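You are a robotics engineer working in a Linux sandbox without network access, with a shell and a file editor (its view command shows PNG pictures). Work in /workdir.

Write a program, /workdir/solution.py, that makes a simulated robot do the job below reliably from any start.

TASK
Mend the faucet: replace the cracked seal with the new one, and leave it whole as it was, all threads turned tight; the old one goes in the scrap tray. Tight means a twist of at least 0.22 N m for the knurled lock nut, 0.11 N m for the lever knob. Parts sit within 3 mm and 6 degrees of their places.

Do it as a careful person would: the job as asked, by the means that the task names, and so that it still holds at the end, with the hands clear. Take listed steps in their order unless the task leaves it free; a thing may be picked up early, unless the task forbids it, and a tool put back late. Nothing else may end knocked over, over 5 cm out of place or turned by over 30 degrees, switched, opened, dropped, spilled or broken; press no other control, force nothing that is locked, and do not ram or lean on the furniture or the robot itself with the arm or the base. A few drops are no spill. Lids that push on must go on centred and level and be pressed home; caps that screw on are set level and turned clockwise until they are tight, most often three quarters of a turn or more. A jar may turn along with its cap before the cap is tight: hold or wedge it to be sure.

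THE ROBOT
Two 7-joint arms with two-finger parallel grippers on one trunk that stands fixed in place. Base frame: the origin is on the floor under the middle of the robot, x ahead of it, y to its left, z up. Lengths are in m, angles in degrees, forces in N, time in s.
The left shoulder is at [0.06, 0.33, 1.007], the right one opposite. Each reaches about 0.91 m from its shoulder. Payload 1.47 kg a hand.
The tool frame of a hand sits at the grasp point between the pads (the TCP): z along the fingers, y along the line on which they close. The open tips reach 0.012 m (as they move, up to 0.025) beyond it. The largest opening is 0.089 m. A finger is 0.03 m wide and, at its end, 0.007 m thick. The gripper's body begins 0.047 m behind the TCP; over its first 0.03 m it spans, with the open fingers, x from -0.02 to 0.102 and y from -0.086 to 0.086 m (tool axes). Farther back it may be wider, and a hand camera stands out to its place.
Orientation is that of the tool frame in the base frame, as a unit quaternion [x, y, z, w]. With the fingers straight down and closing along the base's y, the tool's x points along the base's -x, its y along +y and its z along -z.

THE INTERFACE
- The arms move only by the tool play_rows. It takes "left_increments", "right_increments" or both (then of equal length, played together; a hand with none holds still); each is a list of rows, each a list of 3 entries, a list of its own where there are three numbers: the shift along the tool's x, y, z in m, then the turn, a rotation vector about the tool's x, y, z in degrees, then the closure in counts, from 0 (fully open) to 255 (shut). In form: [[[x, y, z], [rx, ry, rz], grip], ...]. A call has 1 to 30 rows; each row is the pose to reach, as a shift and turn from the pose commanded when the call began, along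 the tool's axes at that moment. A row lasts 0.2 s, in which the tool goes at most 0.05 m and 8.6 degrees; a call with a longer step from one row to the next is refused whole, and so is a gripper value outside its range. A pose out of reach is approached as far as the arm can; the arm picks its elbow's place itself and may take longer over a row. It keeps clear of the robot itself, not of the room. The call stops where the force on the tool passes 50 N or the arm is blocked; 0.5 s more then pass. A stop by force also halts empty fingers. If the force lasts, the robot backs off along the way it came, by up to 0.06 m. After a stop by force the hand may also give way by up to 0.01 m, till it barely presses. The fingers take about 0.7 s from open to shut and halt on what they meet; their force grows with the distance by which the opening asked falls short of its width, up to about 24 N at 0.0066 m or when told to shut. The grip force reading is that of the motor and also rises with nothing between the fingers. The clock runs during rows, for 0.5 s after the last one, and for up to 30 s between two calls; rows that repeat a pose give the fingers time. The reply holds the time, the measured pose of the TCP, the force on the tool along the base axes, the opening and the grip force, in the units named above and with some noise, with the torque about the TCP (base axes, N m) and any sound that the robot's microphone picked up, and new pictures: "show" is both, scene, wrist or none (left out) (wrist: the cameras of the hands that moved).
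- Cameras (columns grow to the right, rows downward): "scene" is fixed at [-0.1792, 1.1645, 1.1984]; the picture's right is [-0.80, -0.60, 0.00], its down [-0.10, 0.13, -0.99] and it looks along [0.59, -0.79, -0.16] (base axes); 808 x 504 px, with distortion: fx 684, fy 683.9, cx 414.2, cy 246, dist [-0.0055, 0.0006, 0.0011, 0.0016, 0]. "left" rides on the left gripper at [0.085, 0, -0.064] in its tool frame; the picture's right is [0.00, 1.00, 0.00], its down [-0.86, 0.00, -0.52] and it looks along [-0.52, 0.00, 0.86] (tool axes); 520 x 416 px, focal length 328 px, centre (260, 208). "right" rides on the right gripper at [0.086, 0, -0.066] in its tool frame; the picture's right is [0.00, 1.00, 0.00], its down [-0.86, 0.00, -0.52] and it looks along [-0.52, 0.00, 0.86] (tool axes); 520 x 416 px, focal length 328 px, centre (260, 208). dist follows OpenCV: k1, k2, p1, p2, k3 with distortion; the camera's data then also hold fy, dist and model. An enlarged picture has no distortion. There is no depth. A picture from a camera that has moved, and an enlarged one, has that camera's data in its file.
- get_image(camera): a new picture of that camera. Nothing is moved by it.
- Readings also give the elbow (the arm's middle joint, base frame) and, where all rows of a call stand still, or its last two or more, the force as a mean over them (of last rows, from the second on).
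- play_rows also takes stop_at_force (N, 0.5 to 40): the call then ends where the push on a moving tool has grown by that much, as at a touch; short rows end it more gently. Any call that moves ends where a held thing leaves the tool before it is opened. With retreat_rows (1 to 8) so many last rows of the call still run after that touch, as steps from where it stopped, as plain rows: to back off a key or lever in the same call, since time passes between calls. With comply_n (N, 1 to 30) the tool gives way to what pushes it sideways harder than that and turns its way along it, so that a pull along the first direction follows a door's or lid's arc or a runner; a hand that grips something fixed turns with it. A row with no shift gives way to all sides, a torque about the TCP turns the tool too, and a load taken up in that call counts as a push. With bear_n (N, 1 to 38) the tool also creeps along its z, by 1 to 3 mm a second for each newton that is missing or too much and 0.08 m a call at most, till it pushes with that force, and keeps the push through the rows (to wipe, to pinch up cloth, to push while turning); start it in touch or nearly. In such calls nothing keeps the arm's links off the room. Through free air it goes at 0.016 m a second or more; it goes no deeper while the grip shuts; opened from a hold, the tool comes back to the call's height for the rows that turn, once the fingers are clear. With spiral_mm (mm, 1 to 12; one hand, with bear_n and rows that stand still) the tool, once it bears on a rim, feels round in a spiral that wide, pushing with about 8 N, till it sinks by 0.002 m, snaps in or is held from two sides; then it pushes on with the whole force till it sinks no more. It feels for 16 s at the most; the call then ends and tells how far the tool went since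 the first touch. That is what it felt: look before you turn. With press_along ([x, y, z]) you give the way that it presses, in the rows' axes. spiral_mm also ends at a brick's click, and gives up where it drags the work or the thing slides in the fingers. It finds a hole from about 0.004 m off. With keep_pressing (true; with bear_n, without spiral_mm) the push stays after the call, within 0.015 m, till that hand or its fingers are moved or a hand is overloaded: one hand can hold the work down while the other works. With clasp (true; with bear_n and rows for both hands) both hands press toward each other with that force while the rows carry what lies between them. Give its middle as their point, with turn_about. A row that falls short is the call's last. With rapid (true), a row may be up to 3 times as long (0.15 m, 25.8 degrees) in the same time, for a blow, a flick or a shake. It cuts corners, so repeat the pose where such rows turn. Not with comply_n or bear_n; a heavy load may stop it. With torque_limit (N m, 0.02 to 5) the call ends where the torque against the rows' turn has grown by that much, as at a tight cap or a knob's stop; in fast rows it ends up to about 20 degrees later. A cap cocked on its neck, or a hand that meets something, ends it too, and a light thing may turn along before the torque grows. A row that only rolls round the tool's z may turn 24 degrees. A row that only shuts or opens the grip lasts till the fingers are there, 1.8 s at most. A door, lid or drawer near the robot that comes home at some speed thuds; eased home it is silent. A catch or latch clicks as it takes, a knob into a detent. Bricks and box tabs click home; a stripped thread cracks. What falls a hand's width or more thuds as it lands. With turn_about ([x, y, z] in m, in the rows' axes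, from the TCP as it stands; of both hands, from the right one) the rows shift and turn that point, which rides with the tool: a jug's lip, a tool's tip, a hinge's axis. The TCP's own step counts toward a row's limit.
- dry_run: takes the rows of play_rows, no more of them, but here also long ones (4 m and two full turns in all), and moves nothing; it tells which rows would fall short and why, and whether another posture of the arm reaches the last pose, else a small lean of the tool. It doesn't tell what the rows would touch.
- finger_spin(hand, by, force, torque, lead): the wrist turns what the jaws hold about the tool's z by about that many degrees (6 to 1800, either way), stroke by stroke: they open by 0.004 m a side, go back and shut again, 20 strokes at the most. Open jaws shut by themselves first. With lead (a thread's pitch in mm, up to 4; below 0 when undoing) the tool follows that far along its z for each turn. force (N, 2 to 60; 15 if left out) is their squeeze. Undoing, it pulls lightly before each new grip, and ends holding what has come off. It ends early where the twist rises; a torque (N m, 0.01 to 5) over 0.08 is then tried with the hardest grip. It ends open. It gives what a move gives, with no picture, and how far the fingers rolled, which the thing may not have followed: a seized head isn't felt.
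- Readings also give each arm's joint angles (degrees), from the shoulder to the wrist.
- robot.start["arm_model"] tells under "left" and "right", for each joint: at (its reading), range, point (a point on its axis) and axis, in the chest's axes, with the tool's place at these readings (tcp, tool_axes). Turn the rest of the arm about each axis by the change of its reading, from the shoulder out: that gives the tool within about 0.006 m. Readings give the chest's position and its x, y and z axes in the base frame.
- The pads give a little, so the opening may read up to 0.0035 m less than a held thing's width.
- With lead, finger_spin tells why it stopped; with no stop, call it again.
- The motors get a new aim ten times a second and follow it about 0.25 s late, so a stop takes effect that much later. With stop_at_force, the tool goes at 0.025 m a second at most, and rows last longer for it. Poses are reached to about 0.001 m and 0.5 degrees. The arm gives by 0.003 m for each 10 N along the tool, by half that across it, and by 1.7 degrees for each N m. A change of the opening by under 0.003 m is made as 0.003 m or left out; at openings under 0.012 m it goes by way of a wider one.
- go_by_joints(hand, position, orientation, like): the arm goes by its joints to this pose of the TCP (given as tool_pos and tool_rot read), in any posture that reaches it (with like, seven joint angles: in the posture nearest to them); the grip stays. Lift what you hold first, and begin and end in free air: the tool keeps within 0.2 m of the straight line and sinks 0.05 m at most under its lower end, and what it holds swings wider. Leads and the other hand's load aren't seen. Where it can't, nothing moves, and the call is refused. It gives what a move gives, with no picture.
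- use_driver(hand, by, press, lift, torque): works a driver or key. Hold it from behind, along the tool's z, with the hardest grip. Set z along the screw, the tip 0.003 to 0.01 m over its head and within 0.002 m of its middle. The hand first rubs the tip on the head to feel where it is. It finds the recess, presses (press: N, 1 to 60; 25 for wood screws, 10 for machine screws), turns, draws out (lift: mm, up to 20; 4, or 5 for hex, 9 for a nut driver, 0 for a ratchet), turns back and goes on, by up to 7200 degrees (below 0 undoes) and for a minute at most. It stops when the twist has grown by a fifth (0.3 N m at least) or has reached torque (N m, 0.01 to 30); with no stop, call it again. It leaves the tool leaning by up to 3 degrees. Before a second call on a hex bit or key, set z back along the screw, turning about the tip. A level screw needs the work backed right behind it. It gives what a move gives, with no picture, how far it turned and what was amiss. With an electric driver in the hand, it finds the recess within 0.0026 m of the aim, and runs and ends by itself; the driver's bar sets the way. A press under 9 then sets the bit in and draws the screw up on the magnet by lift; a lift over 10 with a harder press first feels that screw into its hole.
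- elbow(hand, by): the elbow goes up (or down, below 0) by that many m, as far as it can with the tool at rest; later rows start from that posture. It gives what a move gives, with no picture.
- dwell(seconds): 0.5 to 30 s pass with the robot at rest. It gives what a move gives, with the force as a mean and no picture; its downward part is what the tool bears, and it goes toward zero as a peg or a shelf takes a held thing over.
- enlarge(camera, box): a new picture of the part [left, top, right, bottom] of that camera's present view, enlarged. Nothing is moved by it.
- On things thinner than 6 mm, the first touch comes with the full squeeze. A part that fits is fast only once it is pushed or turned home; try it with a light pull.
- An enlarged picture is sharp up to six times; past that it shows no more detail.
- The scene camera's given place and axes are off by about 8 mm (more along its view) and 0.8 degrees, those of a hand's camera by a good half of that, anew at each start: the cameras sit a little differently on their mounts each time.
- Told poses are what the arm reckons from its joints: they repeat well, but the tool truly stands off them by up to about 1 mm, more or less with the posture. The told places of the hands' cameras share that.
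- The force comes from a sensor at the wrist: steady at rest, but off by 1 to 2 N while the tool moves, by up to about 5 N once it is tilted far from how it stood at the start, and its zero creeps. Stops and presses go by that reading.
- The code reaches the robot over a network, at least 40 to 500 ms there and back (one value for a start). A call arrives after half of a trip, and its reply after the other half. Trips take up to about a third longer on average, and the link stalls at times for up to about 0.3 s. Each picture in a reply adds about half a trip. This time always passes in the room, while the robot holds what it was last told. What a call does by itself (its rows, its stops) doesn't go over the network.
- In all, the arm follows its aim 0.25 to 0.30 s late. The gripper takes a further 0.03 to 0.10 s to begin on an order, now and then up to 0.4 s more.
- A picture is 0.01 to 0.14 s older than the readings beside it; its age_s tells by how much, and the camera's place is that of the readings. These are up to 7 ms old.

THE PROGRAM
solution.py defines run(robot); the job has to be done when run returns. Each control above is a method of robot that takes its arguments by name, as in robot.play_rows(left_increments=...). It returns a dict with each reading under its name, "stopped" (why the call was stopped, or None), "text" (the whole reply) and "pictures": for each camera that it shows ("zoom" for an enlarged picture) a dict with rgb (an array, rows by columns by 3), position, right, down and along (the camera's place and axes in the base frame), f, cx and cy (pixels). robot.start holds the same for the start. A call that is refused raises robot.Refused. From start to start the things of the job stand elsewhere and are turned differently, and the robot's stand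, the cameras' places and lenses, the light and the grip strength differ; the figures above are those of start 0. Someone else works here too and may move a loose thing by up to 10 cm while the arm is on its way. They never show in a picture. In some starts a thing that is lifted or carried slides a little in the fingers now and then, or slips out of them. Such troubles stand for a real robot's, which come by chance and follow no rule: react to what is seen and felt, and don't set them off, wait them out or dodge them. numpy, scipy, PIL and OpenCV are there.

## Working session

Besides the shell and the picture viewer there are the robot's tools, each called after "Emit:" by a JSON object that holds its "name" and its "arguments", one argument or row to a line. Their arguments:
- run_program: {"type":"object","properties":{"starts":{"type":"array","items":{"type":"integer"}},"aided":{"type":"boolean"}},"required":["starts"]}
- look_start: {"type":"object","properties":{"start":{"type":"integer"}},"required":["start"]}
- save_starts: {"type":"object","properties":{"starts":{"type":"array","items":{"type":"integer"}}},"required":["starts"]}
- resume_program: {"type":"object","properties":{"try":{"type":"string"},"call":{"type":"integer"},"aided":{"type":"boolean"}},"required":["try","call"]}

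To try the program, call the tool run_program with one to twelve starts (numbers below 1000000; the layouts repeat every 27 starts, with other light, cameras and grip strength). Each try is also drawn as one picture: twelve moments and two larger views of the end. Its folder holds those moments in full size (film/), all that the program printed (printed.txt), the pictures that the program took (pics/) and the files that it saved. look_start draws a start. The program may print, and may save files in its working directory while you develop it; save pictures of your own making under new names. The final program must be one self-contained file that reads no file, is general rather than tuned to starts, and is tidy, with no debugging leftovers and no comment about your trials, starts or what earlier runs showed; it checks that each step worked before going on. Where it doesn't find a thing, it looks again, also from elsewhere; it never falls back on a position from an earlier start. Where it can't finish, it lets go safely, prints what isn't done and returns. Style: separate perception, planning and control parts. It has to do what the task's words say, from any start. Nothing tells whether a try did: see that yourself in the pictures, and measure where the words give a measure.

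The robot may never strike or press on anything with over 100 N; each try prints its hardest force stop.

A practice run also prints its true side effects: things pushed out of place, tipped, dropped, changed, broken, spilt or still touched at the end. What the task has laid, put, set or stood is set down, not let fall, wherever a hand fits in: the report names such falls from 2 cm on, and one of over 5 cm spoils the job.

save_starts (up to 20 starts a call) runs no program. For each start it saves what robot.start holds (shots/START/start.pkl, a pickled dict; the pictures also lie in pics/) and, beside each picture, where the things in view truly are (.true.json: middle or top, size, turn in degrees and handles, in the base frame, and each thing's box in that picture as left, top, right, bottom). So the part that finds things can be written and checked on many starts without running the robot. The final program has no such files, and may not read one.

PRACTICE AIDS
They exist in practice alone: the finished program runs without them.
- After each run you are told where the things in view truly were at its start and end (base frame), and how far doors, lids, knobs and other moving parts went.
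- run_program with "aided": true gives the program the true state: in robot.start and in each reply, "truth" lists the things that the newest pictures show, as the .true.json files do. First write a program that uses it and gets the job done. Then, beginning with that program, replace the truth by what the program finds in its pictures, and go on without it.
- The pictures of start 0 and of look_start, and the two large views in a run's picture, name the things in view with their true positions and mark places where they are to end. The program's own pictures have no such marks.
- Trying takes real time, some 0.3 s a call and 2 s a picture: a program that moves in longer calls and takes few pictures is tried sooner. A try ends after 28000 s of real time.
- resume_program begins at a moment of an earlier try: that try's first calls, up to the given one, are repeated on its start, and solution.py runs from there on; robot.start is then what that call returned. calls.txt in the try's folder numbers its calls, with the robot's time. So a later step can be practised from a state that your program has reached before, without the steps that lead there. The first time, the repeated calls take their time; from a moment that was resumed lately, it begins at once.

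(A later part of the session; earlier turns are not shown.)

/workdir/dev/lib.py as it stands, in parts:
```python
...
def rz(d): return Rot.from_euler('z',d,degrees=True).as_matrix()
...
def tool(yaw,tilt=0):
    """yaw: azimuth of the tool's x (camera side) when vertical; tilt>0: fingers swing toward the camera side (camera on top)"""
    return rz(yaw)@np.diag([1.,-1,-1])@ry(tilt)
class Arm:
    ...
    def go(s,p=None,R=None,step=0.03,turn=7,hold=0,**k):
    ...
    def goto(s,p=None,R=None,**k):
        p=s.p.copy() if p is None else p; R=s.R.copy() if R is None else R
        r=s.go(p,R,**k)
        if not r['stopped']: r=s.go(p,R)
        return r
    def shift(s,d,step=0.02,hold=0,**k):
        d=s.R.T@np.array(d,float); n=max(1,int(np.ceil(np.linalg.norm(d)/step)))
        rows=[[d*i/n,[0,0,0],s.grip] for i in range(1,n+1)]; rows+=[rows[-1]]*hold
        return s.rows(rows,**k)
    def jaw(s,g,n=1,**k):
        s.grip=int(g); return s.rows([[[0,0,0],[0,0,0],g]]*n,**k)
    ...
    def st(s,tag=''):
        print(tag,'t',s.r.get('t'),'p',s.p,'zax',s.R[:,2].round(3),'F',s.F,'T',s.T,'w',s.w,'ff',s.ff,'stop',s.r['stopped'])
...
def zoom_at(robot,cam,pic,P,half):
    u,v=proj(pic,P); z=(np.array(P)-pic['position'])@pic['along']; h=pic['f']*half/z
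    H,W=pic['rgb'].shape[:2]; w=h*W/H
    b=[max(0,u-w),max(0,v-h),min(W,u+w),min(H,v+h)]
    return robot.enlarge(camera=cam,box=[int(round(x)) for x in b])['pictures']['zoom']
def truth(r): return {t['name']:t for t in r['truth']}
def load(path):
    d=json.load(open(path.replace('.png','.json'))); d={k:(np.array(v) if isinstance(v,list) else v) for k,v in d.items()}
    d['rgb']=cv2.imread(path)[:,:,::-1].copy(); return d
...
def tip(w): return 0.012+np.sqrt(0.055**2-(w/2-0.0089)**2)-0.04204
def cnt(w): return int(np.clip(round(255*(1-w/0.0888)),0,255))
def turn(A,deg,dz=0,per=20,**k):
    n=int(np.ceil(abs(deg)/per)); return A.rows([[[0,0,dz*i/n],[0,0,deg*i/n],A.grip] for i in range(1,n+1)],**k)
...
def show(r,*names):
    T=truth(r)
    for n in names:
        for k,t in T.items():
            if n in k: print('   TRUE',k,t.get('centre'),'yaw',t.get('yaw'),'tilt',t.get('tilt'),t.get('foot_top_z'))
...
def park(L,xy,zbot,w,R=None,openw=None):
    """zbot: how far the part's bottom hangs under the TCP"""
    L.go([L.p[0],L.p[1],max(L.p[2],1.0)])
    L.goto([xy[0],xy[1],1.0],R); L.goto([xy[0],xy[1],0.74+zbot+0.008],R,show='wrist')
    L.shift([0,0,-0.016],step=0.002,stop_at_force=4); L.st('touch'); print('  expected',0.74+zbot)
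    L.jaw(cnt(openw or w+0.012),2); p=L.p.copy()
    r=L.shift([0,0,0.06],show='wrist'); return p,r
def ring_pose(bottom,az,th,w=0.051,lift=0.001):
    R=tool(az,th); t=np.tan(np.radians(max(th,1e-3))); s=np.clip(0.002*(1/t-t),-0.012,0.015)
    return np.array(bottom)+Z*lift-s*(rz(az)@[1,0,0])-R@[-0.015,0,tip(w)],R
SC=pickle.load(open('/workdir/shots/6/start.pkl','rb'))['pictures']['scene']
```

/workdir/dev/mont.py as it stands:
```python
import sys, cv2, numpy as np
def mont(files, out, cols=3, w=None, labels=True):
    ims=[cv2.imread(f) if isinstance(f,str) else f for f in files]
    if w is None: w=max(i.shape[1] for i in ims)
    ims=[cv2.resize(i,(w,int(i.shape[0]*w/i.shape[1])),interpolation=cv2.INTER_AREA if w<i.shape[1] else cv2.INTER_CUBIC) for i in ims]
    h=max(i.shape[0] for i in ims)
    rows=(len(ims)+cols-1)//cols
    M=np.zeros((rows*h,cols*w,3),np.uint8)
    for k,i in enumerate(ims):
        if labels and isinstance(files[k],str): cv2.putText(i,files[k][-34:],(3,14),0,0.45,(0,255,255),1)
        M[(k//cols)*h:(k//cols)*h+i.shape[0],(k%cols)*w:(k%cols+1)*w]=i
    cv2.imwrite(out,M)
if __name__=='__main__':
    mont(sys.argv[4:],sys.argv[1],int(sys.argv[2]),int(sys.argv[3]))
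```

View /workdir/dev/m.png

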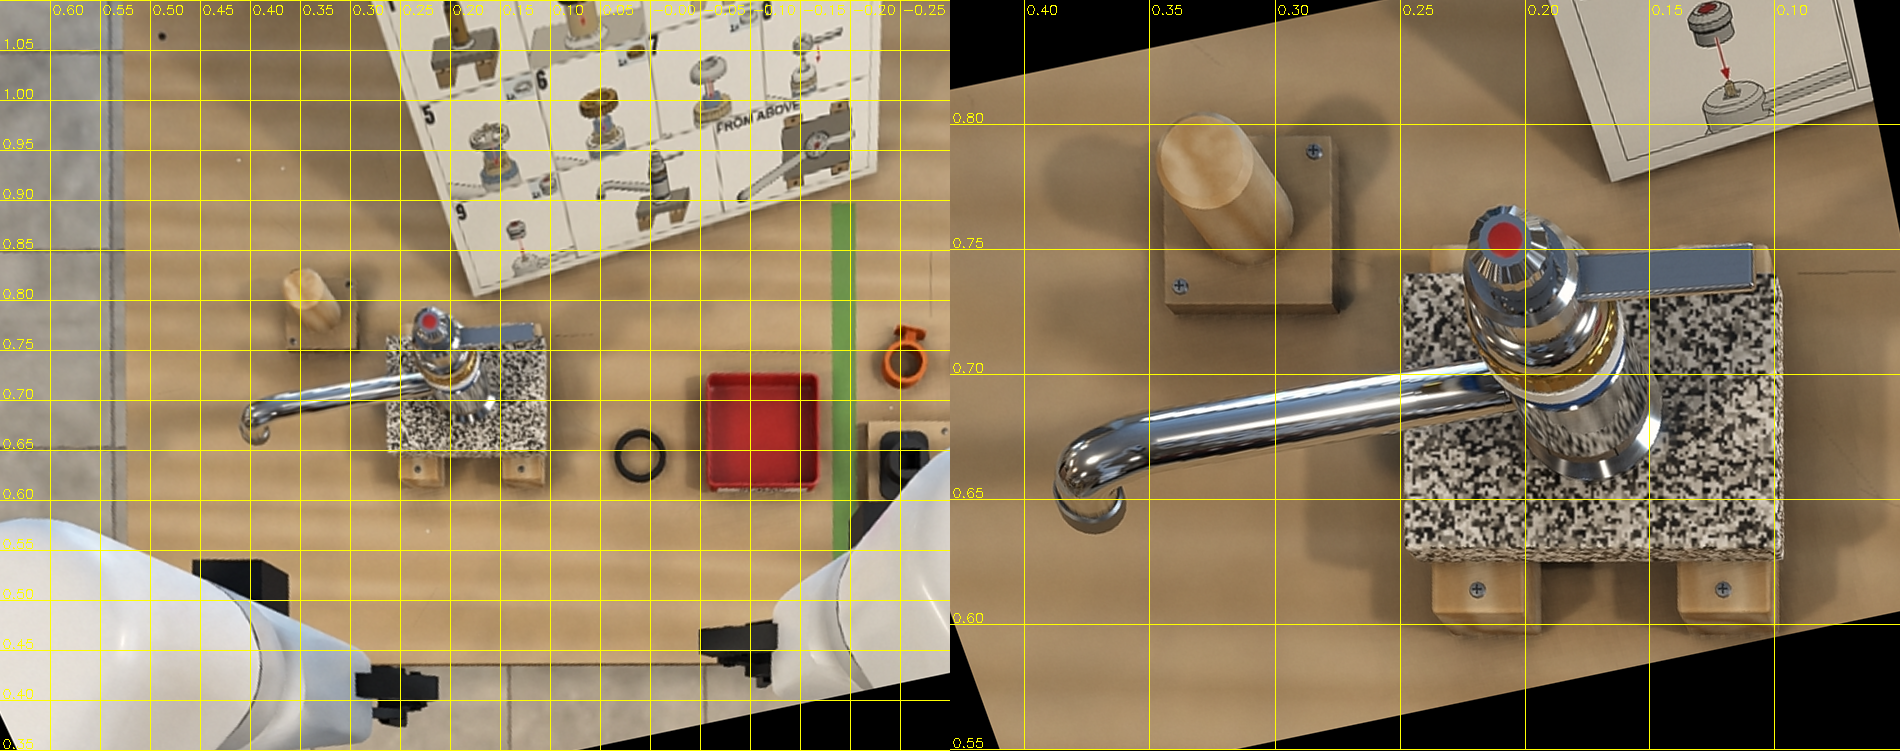

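```bash
cd /workdir
cat > solution.py <<'E'
import sys; sys.path.insert(0,'/workdir/dev')
from lib import *
def run(robot):
    L=Arm(robot,'left'); sc=SC
    c=np.array([.67,.16,0]); L.grip=cnt(0.062)
    p,R=ring_pose(c+Z*.8675,0,30)
    L.goto(p+Z*.09,R); L.goto(p+Z*.015,R); L.go(p,R,step=0.002,stop_at_force=5); L.st('at blue'); print(p,L.q)
    L.jaw(255,5,show='wrist'); L.st('grip'); zoom_at(robot,'scene',sc,c+Z*.91,0.08)
    for i in range(3): L.shift([0,0,.01],step=0.001,stop_at_force=25); L.st('lift')
    r=L.shift([0,0,.07],show='wrist'); show(r,'spout','blue'); zoom_at(robot,'scene',sc,c+Z*.91,0.08)
    p,R=ring_pose([0.49,0.42,0.74],0,30)
    L.go([p[0],p[1],L.p[2]],R); L.goto(p+Z*.008,R); print(L.q)
    L.shift([0,0,-0.016],step=0.002,stop_at_force=4); L.st('touch'); print(p)
    L.jaw(cnt(0.062),2); r=L.shift([0,0,0.06],show='wrist'); show(r,'blue')
    L.go([*L.p[:2],1.02])
    L.goto([.72,.315,.96],tool(0,15),show='wrist'); L.st('peg view')
    L.goto([.70,.25,1.0],tool(-70,15),show='wrist'); L.st('peg view')
    sp=truth(L.r)['swivel spout']; print(sp)
    az=sp['yaw']; u=rz(az)@[-1,0,0]
    R=tool(az,22); p=c+u*0.078+Z*0.872; L.grip=cnt(0.04)
    L.goto(p+Z*.1,R,show='wrist'); L.goto(p+Z*.03,R); L.go(p,R,step=0.002,stop_at_force=5,show='wrist'); L.st('at spout'); print(p,L.q)
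    L.jaw(255,5,show='wrist'); L.st('grip'); zoom_at(robot,'scene',sc,c+Z*.89,0.1)
    for i in range(4): L.shift([0,0,.02],step=0.002,stop_at_force=15); L.st('lift')
    r=L.shift([0,0,.06],show='wrist'); show(r,'spout','crack'); zoom_at(robot,'scene',sc,c+Z*.87,0.08); L.st('up')
E
```

```text
(no output)
```

Emit:
{"name": "resume_program", "arguments": {
  "try": "runs/008_start6",
  "call": 145,
  "aided": true
}}

```text
start 6: the program ran to its end; ended at 901 s after 36 calls; force stops 0; side effects: fc nut on the floor; fc spout is still touched; picture: runs/009_start6/film.png
truly, at the start (base frame, m): new seal middle [0.603, 0.048, 0.744], turned -57.0 degrees; swivel spout middle [0.641, 0.238, 0.868], turned -70.0 degrees; blue top seal middle [0.67, 0.16, 0.871], turned -90.0 degrees; glide ring middle [0.67, 0.16, 0.88], turned -90.0 degrees; dome cover middle [0.67, 0.16, 0.905], turned -90.0 degrees; faucet lever middle [0.67, 0.129, 0.923], turned -90.0 degrees; knurled lock nut middle [0.67, 0.16, 0.891], turned -90.0 degrees; lever knob middle [0.67, 0.16, 0.943], turned -90.0 degrees; cracked seal middle [0.67, 0.16, 0.812], turned -90.0 degrees; scrap tray top [0.612, -0.07, 0.743], turned -13.0 degrees
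truly, at the end (base frame, m): new seal middle [0.603, 0.048, 0.744], turned -57.0 degrees; swivel spout middle [0.639, 0.239, 1.006], turned -69.0 degrees; blue top seal middle [0.669, 0.16, 1.011], turned -89.0 degrees; dome cover middle [0.5, 0.179, 0.747], turned -90.0 degrees; faucet lever middle [0.501, -0.002, 0.751], turned -90.0 degrees; knurled lock nut middle [0.387, 0.186, 0.006], turned -122.0 degrees; lever knob middle [0.5, 0.1, 0.75], turned -90.0 degrees; cracked seal middle [0.67, 0.16, 0.812], turned -89.0 degrees; scrap tray top [0.612, -0.07, 0.743], turned -13.0 degrees; scrap tray middle [0.612, -0.07, 0.754], turned -13.0 degrees; faucet leaflet middle [0.922, -0.03, 0.873], turned -93.0 degrees
 zax [ 0.504  0.001 -0.864] F [-1.2  1.1 -1. ] T [-0.13 -0.23 -0.09] w 0.0532 ff 28.0 stop None
lift t 841.7 p [0.6697 0.1617 0.9153] zax [ 0.504  0.001 -0.864] F [-0.8  1.2 -1. ] T [-0.15 -0.19 -0.1 ] w 0.0532 ff 27.8 stop None
lift t 844.8 p [0.6701 0.1606 0.9255] zax [ 0.504  0.001 -0.864] F [-1.   1.2 -1. ] T [-0.15 -0.2  -0.09] w 0.0532 ff 27.4 stop None
   TRUE swivel spout [0.64, 0.239, 0.866] yaw -69.0 tilt 1 [0.813, 0.92]
   TRUE blue top seal [0.67, 0.161, 0.872] yaw -89.0 tilt 1 [0.867, 0.877]
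[  48.9   20.6  -53.7  143.2  113.3   17.2 -108.5]
touch t 858.0 p [0.489  0.42   0.7667] zax [ 0.5   -0.001 -0.866] F [-0.9  1.2 -0.7] T [-0.14 -0.19 -0.1 ] w 0.0532 ff 27.6 stop stopped in row 6 (left hand): the force on the tool changed by as much as was asked; the commanded pose now lies on the row's line, as far along as the tool got
[0.4895 0.42   0.7679]
   TRUE blue top seal [0.67, 0.161, 0.872] yaw -89.0 tilt 1 [0.867, 0.877]
peg view t 868.5 p [0.7203 0.3154 0.9599] zax [ 0.258 -0.001 -0.966] F [-0.4  0.7 -0.8] T [-0.11 -0.11 -0.04] w 0.062 ff 0.1 stop None
peg view t 873.2 p [0.7001 0.2507 1.0002] zax [ 0.086 -0.248 -0.965] F [-0.2  0.6 -0.3] T [-0.09 -0.05  0.  ] w 0.062 ff 0.0 stop None
{'name': 'swivel spout', 'centre': [0.64, 0.239, 0.866], 'size': [0.218, 0.051, 0.102], 'yaw': -69.0, 'tilt': 1, 'foot_top_z': [0.813, 0.92]}
at spout t 883.3 p [0.6411 0.2323 0.8715] zax [ 0.134 -0.349 -0.927] F [0.  0.4 0.1] T [-0.04  0.   -0.01] w 0.04 ff 0.2 stop None
[0.642  0.2328 0.872 ] [-13.5  24.1  19.4 107.2  18.2  41.9 -77.9]
grip t 885.9 p [0.6413 0.2324 0.8718] zax [ 0.134 -0.349 -0.927] F [0.8 0.3 0.5] T [-0.05  0.02  0.01] w 0.0204 ff 28.0 stop None
lift t 889.8 p [0.6414 0.2324 0.891 ] zax [ 0.134 -0.349 -0.927] F [ 0.2  0.5 -2.9] T [-0.04  0.01  0.  ] w 0.0204 ff 28.5 stop None
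lift t 892.8 p [0.6412 0.2327 0.9116] zax [ 0.134 -0.349 -0.927] F [-0.1  0.6 -2.7] T [-0.05  0.    0.  ] w 0.0204 ff 28.6 stop None
lift t 895.7 p [0.6421 0.2333 0.9314] zax [ 0.134 -0.349 -0.927] F [-0.3  0.5 -2.7] T [-0.05 -0.02 -0.02] w 0.0204 ff 27.8 stop None
lift t 898.7 p [0.6408 0.2326 0.9517] zax [ 0.134 -0.349 -0.927] F [ 0.1  0.5 -2.8] T [-0.05  0.01 -0.01] w 0.0204 ff 27.7 stop None
   TRUE swivel spout [0.639, 0.239, 1.005] yaw -69.0 tilt 1 [0.952, 1.059]
   TRUE cracked seal [0.67, 0.16, 0.812] yaw -89.0 tilt 0 [0.808, 0.817]
up t 900.3 p [0.6412 0.2329 1.0108] zax [ 0.132 -0.348 -0.928] F [-0.1  0.5 -3.3] T [-0.05 -0.02  0.  ] w 0.0204 ff 28.0 stop None
```

```bash
cd /workdir; head -4 runs/009_start6/printed.txt | cut -c1-250; tail -2 runs/008_start6/calls.txt; sed -n '143,148p' runs/009_start6/calls.txt; python3 dev/mont.py dev/m.png 4 450 $(ls runs/009_start6/pics/*.png | tail -16)
```

```text
at blue t 832.7 p [0.6697 0.1608 0.8949] zax [ 0.504  0.001 -0.864] F [-0.8  1.  -0.9] T [-0.12 -0.18 -0.09] w 0.0631 ff 0.0 stop None
[0.6695 0.16   0.8954] [  7.9  20.9   8.1 113.3 -32.5  19.4  43.2]
grip t 834.9 p [0.6696 0.1605 0.8956] zax [ 0.504  0.001 -0.864] F [-1.1  1.1 -0.4] T [-0.13 -0.19 -0.09] w 0.0532 ff 27.5 stop None
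lift t 838.7 p [0.6697 0.161  0.9053] zax [ 0.504  0.001 -0.864] F [-1.2  1.1 -1. ] T [-0.13 -0.23 -0.09] w 0.0532 ff 28.0 stop None
144 818.0 s play_rows
145 820.1 s play_rows
143 817.5 s play_rows
144 820.5 s play_rows
145 821.9 s play_rows
146 825.3 s play_rows
147 827.3 s play_rows
148 828.8 s play_rows
```

View /workdir/dev/m.png

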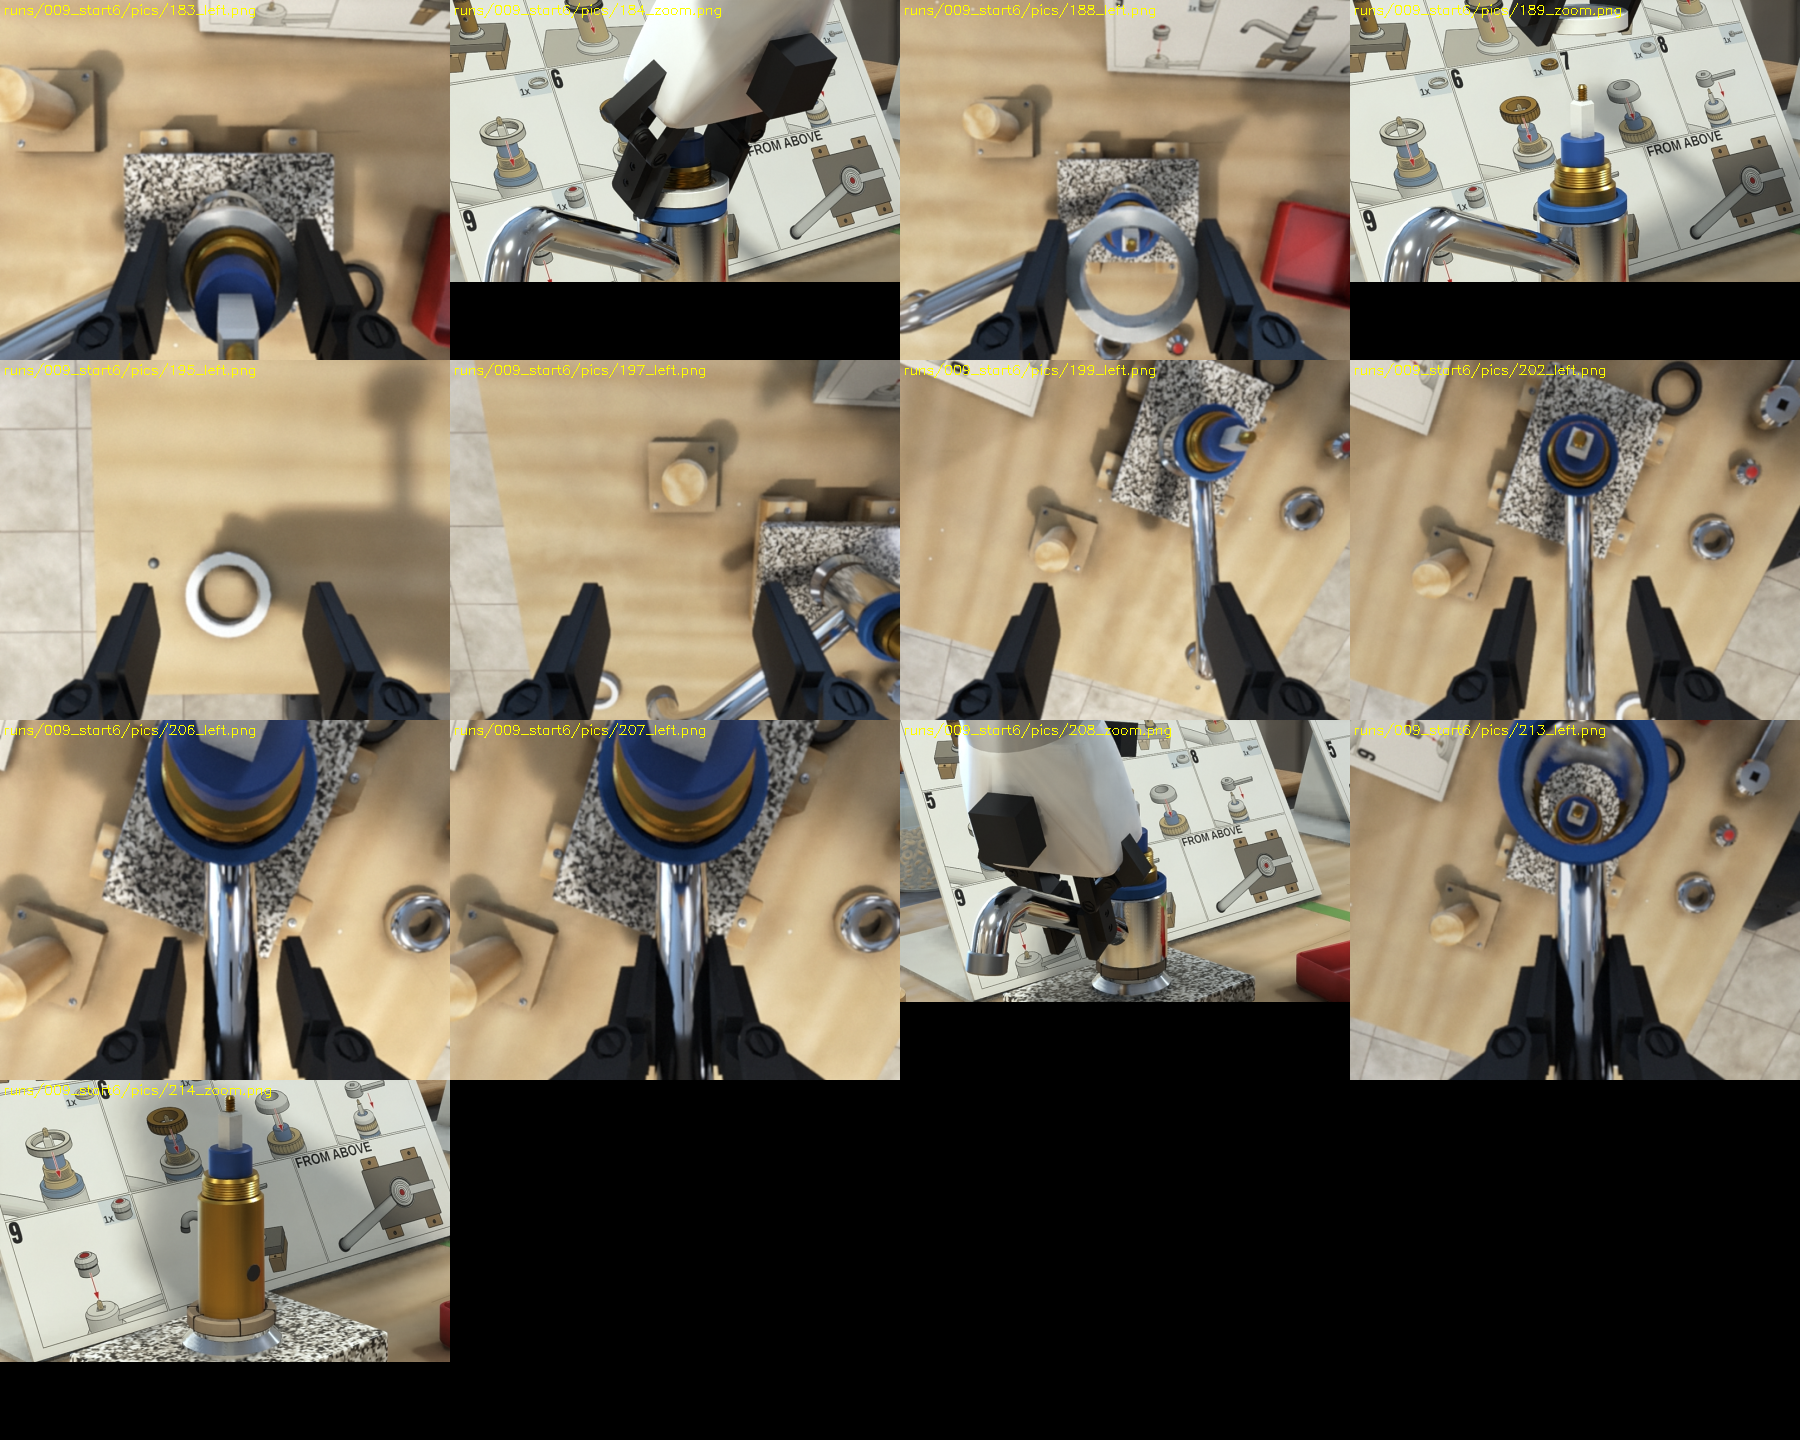

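```bash
cd /workdir
cat > dev/kin.py <<'E'
from lib import *
def rodr(a,t):
    K=np.zeros(a.shape[:-1]+(3,3)); K[...,0,1]=-a[...,2];K[...,0,2]=a[...,1];K[...,1,0]=a[...,2];K[...,1,2]=-a[...,0];K[...,2,0]=-a[...,1];K[...,2,1]=a[...,0]
    t=t[...,None,None]; return np.eye(3)+np.sin(t)*K+(1-np.cos(t))*K@K
class BK(Kin):
    def fkb(s,q):
        n=len(q); R=np.tile(np.eye(3),(n,1,1)); t=np.zeros((n,3)); P=[];A=[]
        for i in range(7):
            p=R@s.pt[i]+t; a=R@s.ax[i]; P.append(p);A.append(a)
            Ri=rodr(a,np.radians(q[:,i]-s.at[i])); R=Ri@R; t=np.einsum('nij,nj->ni',Ri,t-p)+p
        return R@s.tcp+t,R@s.Rt,np.stack(P,1),np.stack(A,1)
    def ikb(s,p,R,q,it=60,w3=0.02):
        q=q.copy(); W=np.ones(7); W[2]=w3
        for _ in range(it):
            x,X,P,A=s.fkb(q); e=np.c_[p-x,0.3*Rot.from_matrix(R@X.transpose(0,2,1)).as_rotvec()]
            J=np.concatenate([np.cross(A,x[:,None]-P),0.3*A],2).transpose(0,2,1)*W
            dq=np.degrees(np.einsum('nji,nj->ni',J,np.linalg.solve(J@J.transpose(0,2,1)+2e-4*np.eye(6),e[...,None])[...,0]))*W
            q+=dq*np.minimum(1,20/np.abs(dq).max(1,keepdims=True))
        return q,np.linalg.norm(e,axis=1)
if __name__=='__main__':
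    d=pickle.load(open('/workdir/shots/0/start.pkl','rb'))
    for side,pos,th in [('left',[.67,.16,.808],65),('left',[.52,.25,.74],65),('right',[.67,.16,.808],65),('right',[.55,.0,.74],65)]:
        K=BK(d['arm_model'][side]); print(side,pos,th)
        azs=np.arange(-120,121,20); PR=[ring_pose(pos,a,th) for a in azs]
        for j5 in (-90,90):
            q0=np.tile([10,40,0,90,j5,50,-j5],(len(azs),1)).astype(float)
            q,e=K.ikb(np.array([a for a,b in PR]),np.array([b for a,b in PR]),q0)
            P=K.fkb(q)[2]
            for a,qq,ee,pp in zip(azs,q,e,P):
                if ee<1e-3 and qq[5]>0 and qq[4]*j5>0: print('  ',a,qq.round(0),pp[5].round(2))
E
cd dev; python3 kin.py
```

```text
left [0.67, 0.16, 0.808] 65
   -80 [  -4.   42.    0.   96. -283.   67.  226.] [0.58 0.36 0.98]
   -60 [   1.   33.    0.  112. -260.   52.  219.] [0.52 0.32 0.99]
   -40 [   8.   28.    0.  119. -229.   39.  207.] [0.49 0.27 1.  ]
   -20 [  14.   26.    0.  120. -190.   32.  186.] [0.48 0.22 1.  ]
   0 [  20.   27.    0.  120. -148.   35.  161.] [0.47 0.18 1.  ]
   20 [  27.   30.    0.  116. -113.   46.  146.] [0.46 0.13 0.99]
   40 [ 33.  37.   0. 104. -87.  60. 137.] [0.48 0.06 0.99]
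   60 [ 36.  49.   0.  84. -68.  77. 132.] [0.51 0.   0.98]
   80 [ 36.  69.   0.  48. -56.  99. 126.] [ 0.57 -0.04  0.98]
   -100 [  -5.   56.   -0.   71.   61.   86. -130.] [0.65 0.38 0.98]
   -80 [  -3.   42.   -0.   96.   77.   67. -134.] [0.58 0.36 0.98]
   -60 [   2.   33.   -0.  112.  100.   52. -141.] [0.52 0.32 0.99]
   -40 [   8.   28.   -0.  119.  131.   39. -153.] [0.49 0.27 1.  ]
   -20 [  15.   26.   -0.  120.  170.   32. -174.] [0.48 0.22 1.  ]
   0 [  20.   27.   -0.  120.  212.   35. -199.] [0.47 0.18 1.  ]
   20 [  27.   30.   -0.  116.  247.   46. -214.] [0.46 0.13 0.99]
   40 [  33.   37.   -0.  104.  273.   60. -223.] [0.48 0.06 0.99]
   60 [  37.   49.   -1.   84.  293.   77. -229.] [0.51 0.   0.98]
left [0.52, 0.25, 0.74] 65
   -120 [ -12.   53.    0.   87. -318.   94.  208.] [0.59 0.45 0.93]
   -100 [ -16.   43.    0.  107. -304.   80.  208.] [0.52 0.46 0.93]
   -80 [ -17.   35.    0.  123. -286.   69.  204.] [0.45 0.45 0.93]
   -60 [ -14.   27.    0.  137. -262.   62.  197.] [0.4  0.42 0.93]
   -40 [  -8.   22.    0.  147. -232.   58.  189.] [0.36 0.37 0.94]
   -20 [   3.   19.    0.  153. -198.   58.  183.] [0.33 0.32 0.94]
   0 [  17.   19.    0.  153. -162.   58.  177.] [0.32 0.25 0.94]
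   20 [  27.   22.    0.  147. -128.   58.  171.] [0.33 0.19 0.94]
   40 [ 34.  27.   0. 137. -98.  62. 163.] [0.35 0.14 0.93]
   60 [ 36.  34.   0. 123. -74.  69. 156.] [0.39 0.09 0.93]
   80 [ 35.  43.   0. 107. -56.  80. 152.] [0.45 0.05 0.93]
   100 [ 32.  53.   0.  88. -42.  94. 152.] [0.52 0.04 0.93]
   120 [ 27.  64.   0.  65. -31. 109. 154.] [0.59 0.06 0.93]
   -120 [ -12.   53.   -0.   87.   42.   94. -152.] [0.59 0.45 0.93]
   -100 [ -16.   43.   -0.  107.   56.   80. -152.] [0.52 0.46 0.93]
   -80 [ -16.   35.   -0.  123.   74.   69. -156.] [0.45 0.45 0.93]
   -60 [ -14.   27.   -0.  137.   98.   62. -163.] [0.4  0.42 0.93]
   -40 [  -8.   22.   -0.  147.  128.   58. -171.] [0.36 0.37 0.94]
   -20 [   3.   19.   -0.  153.  162.   58. -177.] [0.33 0.32 0.94]
   0 [  17.   19.   -0.  153.  198.   58. -183.] [0.32 0.25 0.94]
   20 [  27.   22.   -0.  147.  232.   58. -189.] [0.33 0.19 0.94]
   40 [  34.   27.   -0.  137.  262.   62. -197.] [0.35 0.14 0.93]
   60 [  36.   34.   -0.  123.  286.   69. -204.] [0.39 0.09 0.93]
   80 [  35.   43.   -0.  107.  304.   80. -208.] [0.45 0.05 0.93]
   100 [  32.   53.   -0.   88.  318.   94. -208.] [0.52 0.04 0.93]
   120 [  28.   64.   -1.   65.  329.  108. -207.] [0.59 0.06 0.93]
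right [0.67, 0.16, 0.808] 65
   -20 [ 53.  68.   0.  52. -75.  64. 113.] [0.44 0.17 0.96]
   0 [ 47.  54.   0.  76. -96.  42. 123.] [0.45 0.1  0.97]
   20 [  41.   50.    0.   81. -127.   24.  138.] [0.49 0.04 0.99]
   40 [  39.   51.    0.   76. -185.   12.  184.] [0.51 0.03 1.01]
   60 [  36.   50.    0.   81. -238.   26.  224.] [0.52 0.   0.99]
   0 [  47.   54.   -0.   76.  264.   42. -237.] [0.45 0.1  0.97]
   20 [  41.   50.   -0.   81.  233.   24. -222.] [0.49 0.04 0.99]
   40 [  39.   51.   -0.   76.  175.   12. -176.] [0.51 0.03 1.01]
   60 [  36.   50.    0.   81.  122.   26. -136.] [0.52 0.   0.99]
   80 [  29.   55.    0.   74.   93.   45. -122.] [ 0.57 -0.04  0.97]
   100 [  24.   71.    0.   46.   73.   67. -111.] [ 0.64 -0.07  0.96]
right [0.55, 0.0, 0.74] 65
   -60 [ 55.  64.   0.  68. -55.  90. 137.] [0.4  0.16 0.92]
   -40 [ 55.  50.   0.  94. -71.  73. 142.] [0.36 0.1  0.92]
   -20 [ 52.  41.   0. 111. -93.  60. 149.] [0.34 0.03 0.93]
   0 [  47.   35.    0.  122. -122.   51.  158.] [ 0.35 -0.03  0.93]
   20 [  39.   32.    0.  127. -155.   46.  170.] [ 0.36 -0.08  0.94]
   40 [  32.   31.    0.  128. -191.   45.  184.] [ 0.39 -0.13  0.94]
   60 [  24.   33.    0.  125. -225.   48.  197.] [ 0.43 -0.17  0.93]
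   80 [  18.   38.    0.  116. -256.   56.  208.] [ 0.48 -0.2   0.93]
   100 [  14.   46.    0.  101. -281.   67.  215.] [ 0.54 -0.21  0.92]
   120 [  12.   58.    0.   79. -300.   83.  221.] [ 0.61 -0.21  0.92]
   -60 [  55.   64.   -0.   68.  305.   90. -223.] [0.4  0.16 0.92]
   -40 [  55.   50.   -0.   94.  289.   73. -218.] [0.36 0.1  0.92]
   -20 [  52.   41.   -0.  111.  267.   60. -211.] [0.34 0.03 0.93]
   0 [  47.   35.   -0.  122.  238.   51. -202.] [ 0.35 -0.03  0.93]
   20 [  39.   32.   -0.  127.  205.   46. -189.] [ 0.36 -0.08  0.94]
   40 [  32.   31.    0.  128.  169.   45. -176.] [ 0.39 -0.13  0.94]
   60 [  24.   33.    0.  125.  135.   48. -163.] [ 0.43 -0.17  0.93]
   80 [  18.   38.    0.  116.  104.   56. -152.] [ 0.48 -0.2   0.93]
   100 [  14.   46.    0.  101.   79.   67. -145.] [ 0.54 -0.21  0.92]
   120 [  13.   58.    0.   79.   61.   83. -139.] [ 0.61 -0.21  0.92]
```

```bash
cd /workdir
cat >> dev/lib.py <<'E'
def unscrew(L,c,zb,grab,w,pitch,nmin,sweep=180):
    """zb: part's bottom; grab: tips above bottom"""
    y0=-sweep/2; L.grip=cnt(w+0.012)
    L.goto(c+Z*1.0,tool(y0)); z=zb+grab+tip(w)
    for k in range(24):
        L.goto(c+Z*z,tool(y0)); L.jaw(255,2)
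        dz=pitch*sweep/360; turn(L,-sweep,-dz,per=15); z+=dz
        if k>=nmin:
            z0=L.p[2]; r=L.shift([0,0,0.005],step=0.001,stop_at_force=6); L.st(f'pull {k}'); 
            if not r['stopped']: return z
        L.jaw(cnt(w+0.012),1); turn(L,sweep,per=23)
def lift_off(L,c,zb,grab,w,az=0):
    L.grip=cnt(w+0.012); L.go([*L.p[:2],max(1.0,L.p[2])]); L.goto(c+Z*1.0,tool(az)); z=zb+grab+tip(w); L.goto(c+Z*z,tool(az)); L.jaw(255,3); L.st('grip')
    L.shift([0,0,0.96-zb],step=0.004,stop_at_force=10,show='wrist'); L.st('lift')
def ring_park(L,xy,az,th,w=.051,z=.74):
    p,R=ring_pose([*xy,z],az,th,w)
    L.go([p[0],p[1],L.p[2]],R); L.goto(p+Z*.008,R); print(L.q)
    L.shift([0,0,-0.016],step=0.002,stop_at_force=3); L.st('touch'); print(p)
    L.jaw(cnt(w+0.012),2); return L.shift([0,0,0.06],show='wrist')
E
cat > solution.py <<'E'
import sys; sys.path.insert(0,'/workdir/dev')
from lib import *
def run(robot):
    L=Arm(robot,'left'); sc=SC
    c=np.array([.67,.16,0]); turn(L,-150)
    z=unscrew(L,c,0.932,0.005,0.027,0.001,8); L.shift([0,0,.03],step=0.003); show(robot.get_image(camera='left'),'knob')
    p,r=park(L,(0.50,0.10),0.005+tip(.027),0.027,tool(0)); show(r,'knob')
    lift_off(L,c,0.912,0.004,0.039,-90); p,r=park(L,(0.50,0.03),0.004+tip(.039),0.039,tool(-90)); show(r,'faucet lever')
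    lift_off(L,c,0.898,0.0015,0.048); p,r=park(L,(0.50,0.18),0.0015+tip(.048),0.048,tool(0)); show(r,'dome')
    L.go([*L.p[:2],1.0]); z=unscrew(L,c,0.885,0.002,0.05,0.0015,10); show(robot.get_image(camera='left'),'nut'); L.shift([0,0,.065],step=0.004,show='wrist'); L.st('nut up')
    p,r=park(L,(0.50,0.26),0.002+tip(.05),0.05,tool(0)); show(r,'nut')
    lift_off(L,c,0.876,0.002,0.053); p,r=park(L,(0.50,0.34),0.002+tip(.053),0.053,tool(0)); show(r,'glide')
    L.go([*L.p[:2],1.0]); L.grip=cnt(0.062)
    p,R=ring_pose(c+Z*.8675,-60,30)
    L.goto(p+Z*.09,R); L.goto(p+Z*.015,R); L.go(p,R,step=0.002,stop_at_force=5); L.st('at blue'); print(p,L.q)
    L.jaw(255,3,show='wrist'); L.st('grip')
    r=L.shift([0,0,.1],step=0.004,stop_at_force=10,show='wrist'); show(r,'spout','blue'); L.st('lift')
    r=ring_park(L,(0.50,0.42),-70,30); show(r,'blue')
    L.go([*L.p[:2],1.02])
    az=-70; u=rz(az)@[-1,0,0]
    R=tool(az,22); p=c+u*0.078+Z*0.872; L.grip=cnt(0.04)
    L.goto(p+Z*.1,R,show='wrist'); L.goto(p+Z*.03,R); L.go(p,R,step=0.002,stop_at_force=5); L.st('at spout'); print(p,L.q)
    L.jaw(255,3,show='wrist'); L.st('grip')
    L.shift([0,0,.07],step=0.004,stop_at_force=15); r=L.shift([0,0,.07],show='wrist'); show(r,'spout','crack'); L.st('up')
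    p2=p+[0.095,0.15,0]
    L.goto(p2+Z*.14,R); L.goto(p2+Z*0.0,R,show='wrist'); L.st('over peg')
    r=L.shift([0,0,-.08],step=0.003,stop_at_force=6,show='wrist'); L.st('on peg'); show(r,'spout'); zoom_at(robot,'scene',sc,p2-Z*.08,0.1)
E
```

```text
(no output)
```

Emit:
{"name": "run_program", "arguments": {
  "starts": [6],
  "aided": true
}}

```text
start 6: the program ran to its end; ended at 514 s after 253 calls; force stops 0; side effects: fc spout is still touched; picture: runs/010_start6/film.png
truly, at the start (base frame, m): new seal middle [0.603, 0.048, 0.744], turned -57.0 degrees; swivel spout middle [0.641, 0.238, 0.868], turned -70.0 degrees; blue top seal middle [0.67, 0.16, 0.871], turned -90.0 degrees; glide ring middle [0.67, 0.16, 0.88], turned -90.0 degrees; dome cover middle [0.67, 0.16, 0.905], turned -90.0 degrees; faucet lever middle [0.67, 0.129, 0.923], turned -90.0 degrees; knurled lock nut middle [0.67, 0.16, 0.891], turned -90.0 degrees; lever knob middle [0.67, 0.16, 0.943], turned -90.0 degrees; cracked seal middle [0.67, 0.16, 0.812], turned -90.0 degrees; scrap tray top [0.612, -0.07, 0.743], turned -13.0 degrees
truly, at the end (base frame, m): new seal middle [0.603, 0.048, 0.744], turned -57.0 degrees; swivel spout middle [0.736, 0.389, 0.813], turned -70.0 degrees; blue top seal middle [0.765, 0.311, 0.819], turned -106.0 degrees; glide ring middle [0.5, 0.339, 0.744], turned -89.0 degrees; dome cover middle [0.501, 0.179, 0.747], turned -90.0 degrees; faucet lever middle [0.5, -0.003, 0.751], turned -90.0 degrees; knurled lock nut middle [0.5, 0.26, 0.746], turned 1.0 degrees; lever knob middle [0.5, 0.1, 0.75], turned -177.0 degrees; cracked seal middle [0.67, 0.16, 0.812], turned -90.0 degrees; scrap tray top [0.612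, -0.07, 0.743], turned -13.0 degrees; faucet leaflet middle [0.922, -0.03, 0.873], turned -93.0 degrees
: the force on the tool changed by as much as was asked; the commanded pose now lies on the row's line, as far along as the tool got
  expected 0.7640679648422388
   TRUE glide ring [0.5, 0.339, 0.744] yaw -89.0 tilt 0 [0.74, 0.749]
at blue t 459.1 p [0.6692 0.1602 0.8961] zax [ 0.253 -0.435 -0.864] F [-0.4  0.   0.3] T [ 0.03 -0.04  0.04] w 0.0624 ff 0.0 stop None
[0.6697 0.1604 0.8954] [ 135.2  -46.  -115.   105.3  -29.5   34.4  -33.6]
grip t 460.9 p [0.6692 0.1603 0.8964] zax [ 0.253 -0.435 -0.864] F [-0.5  0.2  0.6] T [ 0.05 -0.02  0.03] w 0.0517 ff 27.5 stop None
   TRUE swivel spout [0.647, 0.241, 0.866] yaw -75.0 tilt 2 [0.812, 0.92]
   TRUE blue top seal [0.672, 0.159, 0.892] yaw -108.0 tilt 17 [0.879, 0.905]
lift t 466.0 p [0.6696 0.1606 0.9789] zax [ 0.254 -0.433 -0.865] F [-0.2 -0.1  0.5] T [0.06 0.   0.03] w 0.0 ff 7.8 stop stopped in row 21 (left hand): the held thing left the tool; the commanded pose is now the measured one
[  83.8  -57.9 -108.6  131.   -40.3   39.6  -68.7]
touch t 475.3 p [0.4994 0.4204 0.7684] zax [ 0.17  -0.47  -0.866] F [-0.3 -0.1  1. ] T [0.1  0.01 0.04] w 0.0 ff 22.5 stop stopped in row 7 (left hand): the force on the tool changed by as much as was asked; the commanded pose now lies on the row's line, as far along as the tool got
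[0.4998 0.4205 0.7679]
   TRUE blue top seal [0.67, 0.159, 0.881] yaw -107.0 tilt 16 [0.867, 0.896]
at spout t 492.7 p [0.6435 0.2326 0.8716] zax [ 0.132 -0.358 -0.924] F [ 0.1 -0.2  0.2] T [0.06 0.01 0.02] w 0.0405 ff 0.0 stop None
[0.6433 0.2333 0.872 ] [ 127.1  -48.1 -111.9  105.4  -32.8   46.4  -45.9]
grip t 494.7 p [0.6435 0.2327 0.8721] zax [ 0.131 -0.36  -0.924] F [-1.   0.6  1.3] T [-0.07  0.07 -0.02] w 0.0204 ff 28.3 stop None
   TRUE swivel spout [0.641, 0.238, 1.006] yaw -70.0 tilt 1 [0.954, 1.058]
   TRUE cracked seal [0.67, 0.16, 0.812] yaw -90.0 tilt 0 [0.808, 0.817]
up t 501.3 p [0.6434 0.2321 1.0112] zax [ 0.132 -0.356 -0.925] F [-0.1 -0.5 -2.6] T [0.11 0.   0.03] w 0.0204 ff 28.0 stop None
over peg t 508.3 p [0.7385 0.3829 0.8729] zax [ 0.131 -0.35  -0.927] F [ 0.1 -0.2 -2.8] T [0.06 0.03 0.  ] w 0.0204 ff 27.2 stop None
on peg t 513.3 p [0.7381 0.3826 0.8187] zax [ 0.133 -0.349 -0.928] F [ 0.2 -0.1 -2.6] T [0.06 0.03 0.  ] w 0.0204 ff 28.1 stop stopped in row 20 (left hand): the force on the tool changed by as much as was asked; the commanded pose now lies on the row's line, as far along as the tool got
   TRUE swivel spout [0.736, 0.389, 0.813] yaw -70.0 tilt 1 [0.76, 0.866]
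```

```bash
cd /workdir; head -34 runs/010_start6/printed.txt | cut -c1-150 | grep -v -e expected -e touch; tail -32 runs/010_start6/calls.txt | tr '\n' ';'; python3 dev/mont.py dev/m.png 4 450 $(ls runs/010_start6/pics/*.png | tail -9 | sed 3d)
```

```text
pull 8 t 107.5 p [0.6699 0.1606 0.9668] zax [ 0.001 -0.004 -1.   ] F [-0.4  0.4  0.1] T [-0.01  0.07  0.01] w 0.0267 ff 28.4 stop stopped in row 5 (le
pull 9 t 121.0 p [0.6699 0.1598 0.9679] zax [ 0.  0. -1.] F [-0.3  0.2 -1.4] T [0.01 0.05 0.01] w 0.0267 ff 28.2 stop stopped in row 5 (left hand): th
pull 10 t 134.8 p [0.67   0.1595 0.9674] zax [-0.003  0.    -1.   ] F [-0.1 -1.5 -0.1] T [ 0.03 -0.01  0.02] w 0.0267 ff 27.9 stop stopped in row 5 (l
pull 11 t 148.1 p [0.6697 0.1591 0.9735] zax [-0.003  0.    -1.   ] F [ 0.4  0.  -0.5] T [-0.02  0.05  0.  ] w 0.0267 ff 27.8 stop None
   TRUE lever knob [0.67, 0.158, 0.985] yaw -88.0 tilt 0 [0.974, 0.995]
   TRUE lever knob [0.5, 0.1, 0.75] yaw -177.0 tilt 0 [0.74, 0.761]
grip t 179.3 p [0.6701 0.1602 0.9402] zax [ 0. -0. -1.] F [ 0.  -0.1 -0.3] T [0.02 0.03 0.  ] w 0.0384 ff 28.4 stop None
lift t 182.7 p [0.67   0.1596 0.9876] zax [-0.     0.003 -1.   ] F [ 0.4  0.3 -1.3] T [-0.03  0.05  0.  ] w 0.0384 ff 28.1 stop None
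   TRUE faucet lever [0.5, -0.003, 0.751] yaw -90.0 tilt 0 [0.74, 0.762]
grip t 209.3 p [0.6696 0.1602 0.9222] zax [ 0.     0.002 -1.   ] F [ 0.5 -0.2  0. ] T [ 0.04  0.07 -0.01] w 0.0484 ff 27.7 stop None
lift t 213.5 p [0.6697 0.1605 0.9841] zax [ 0.002 -0.    -1.   ] F [0.6 0.  0.1] T [-0.01  0.06 -0.01] w 0.0484 ff 27.6 stop None
   TRUE dome cover [0.501, 0.179, 0.747] yaw -90.0 tilt 0 [0.74, 0.754]
pull 10 t 367.4 p [0.6699 0.1603 0.9187] zax [ 0.  0. -1.] F [-0.3 -0.1 -1.1] T [0.04 0.07 0.  ] w 0.0504 ff 28.0 stop stopped in row 6 (left hand): t
pull 11 t 381.4 p [0.6698 0.1598 0.9192] zax [ 0.    -0.003 -1.   ] F [-1.4 -1.2  0.1] T [-0.03  0.11 -0.02] w 0.0504 ff 27.9 stop stopped in row 5 (l
pull 12 t 395.1 p [0.6697 0.1603 0.9234] zax [-0.001  0.004 -1.   ] F [ 0.5  0.2 -1.2] T [-0.04  0.06 -0.01] w 0.0504 ff 27.9 stop None
   TRUE knurled lock nut [0.67, 0.16, 0.905] yaw 91.0 tilt 0 [0.899, 0.912]
nut up t 400.2 p [0.6698 0.1606 0.9892] zax [-0.001  0.004 -1.   ] F [ 0.5  0.2 -1.3] T [-0.04  0.08 -0.01] w 0.0504 ff 28.0 stop None
   TRUE knurled lock nut [0.5, 0.26, 0.746] yaw 1.0 tilt 0 [0.74, 0.753]
grip t 426.9 p [0.6705 0.1603 0.9004] zax [-0.006 -0.002 -1.   ] F [0.2 0.5 0.3] T [-0.08  0.03  0.  ] w 0.0532 ff 28.1 stop None
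lift t 432.0 p [0.6697 0.1604 0.9843] zax [-0.006 -0.002 -1.   ] F [ 0.1  0.  -0.1] T [ 0.    0.   -0.01] w 0.0532 ff 27.4 stop None
   TRUE glide ring [0.5, 0.339, 0.744] yaw -89.0 tilt 0 [0.74, 0.749]
at blue t 459.1 p [0.6692 0.1602 0.8961] zax [ 0.253 -0.435 -0.864] F [-0.4  0.   0.3] T [ 0.03 -0.04  0.04] w 0.0624 ff 0.0 stop None
[0.6697 0.1604 0.8954] [ 135.2  -46.  -115.   105.3  -29.5   34.4  -33.6]
grip t 460.9 p [0.6692 0.1603 0.8964] zax [ 0.253 -0.435 -0.864] F [-0.5  0.2  0.6] T [ 0.05 -0.02  0.03] w 0.0517 ff 27.5 stop None
222 443.7 s play_rows;223 445.2 s play_rows;224 447.1 s play_rows;225 449.4 s play_rows;226 452.4 s play_rows;227 453.6 s play_rows;228 455.3 s play_rows;229 456.5 s play_rows;230 459.1 s play_rows;231 460.9 s play_rows;232 466.0 s play_rows;233 469.4 s play_rows;234 471.8 s play_rows;235 473.0 s play_rows;236 475.3 s play_rows;237 477.3 s play_rows;238 478.8 s play_rows;239 481.4 s play_rows;240 484.4 s play_rows;241 485.8 s play_rows;242 487.4 s play_rows;243 488.5 s play_rows;244 492.7 s play_rows;245 494.7 s play_rows;246 499.5 s play_rows;247 501.3 s play_rows;248 503.7 s play_rows;249 504.9 s play_rows;250 506.9 s play_rows;251 508.3 s play_rows;252 513.3 s play_rows;253 514.0 s enlarge;
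```

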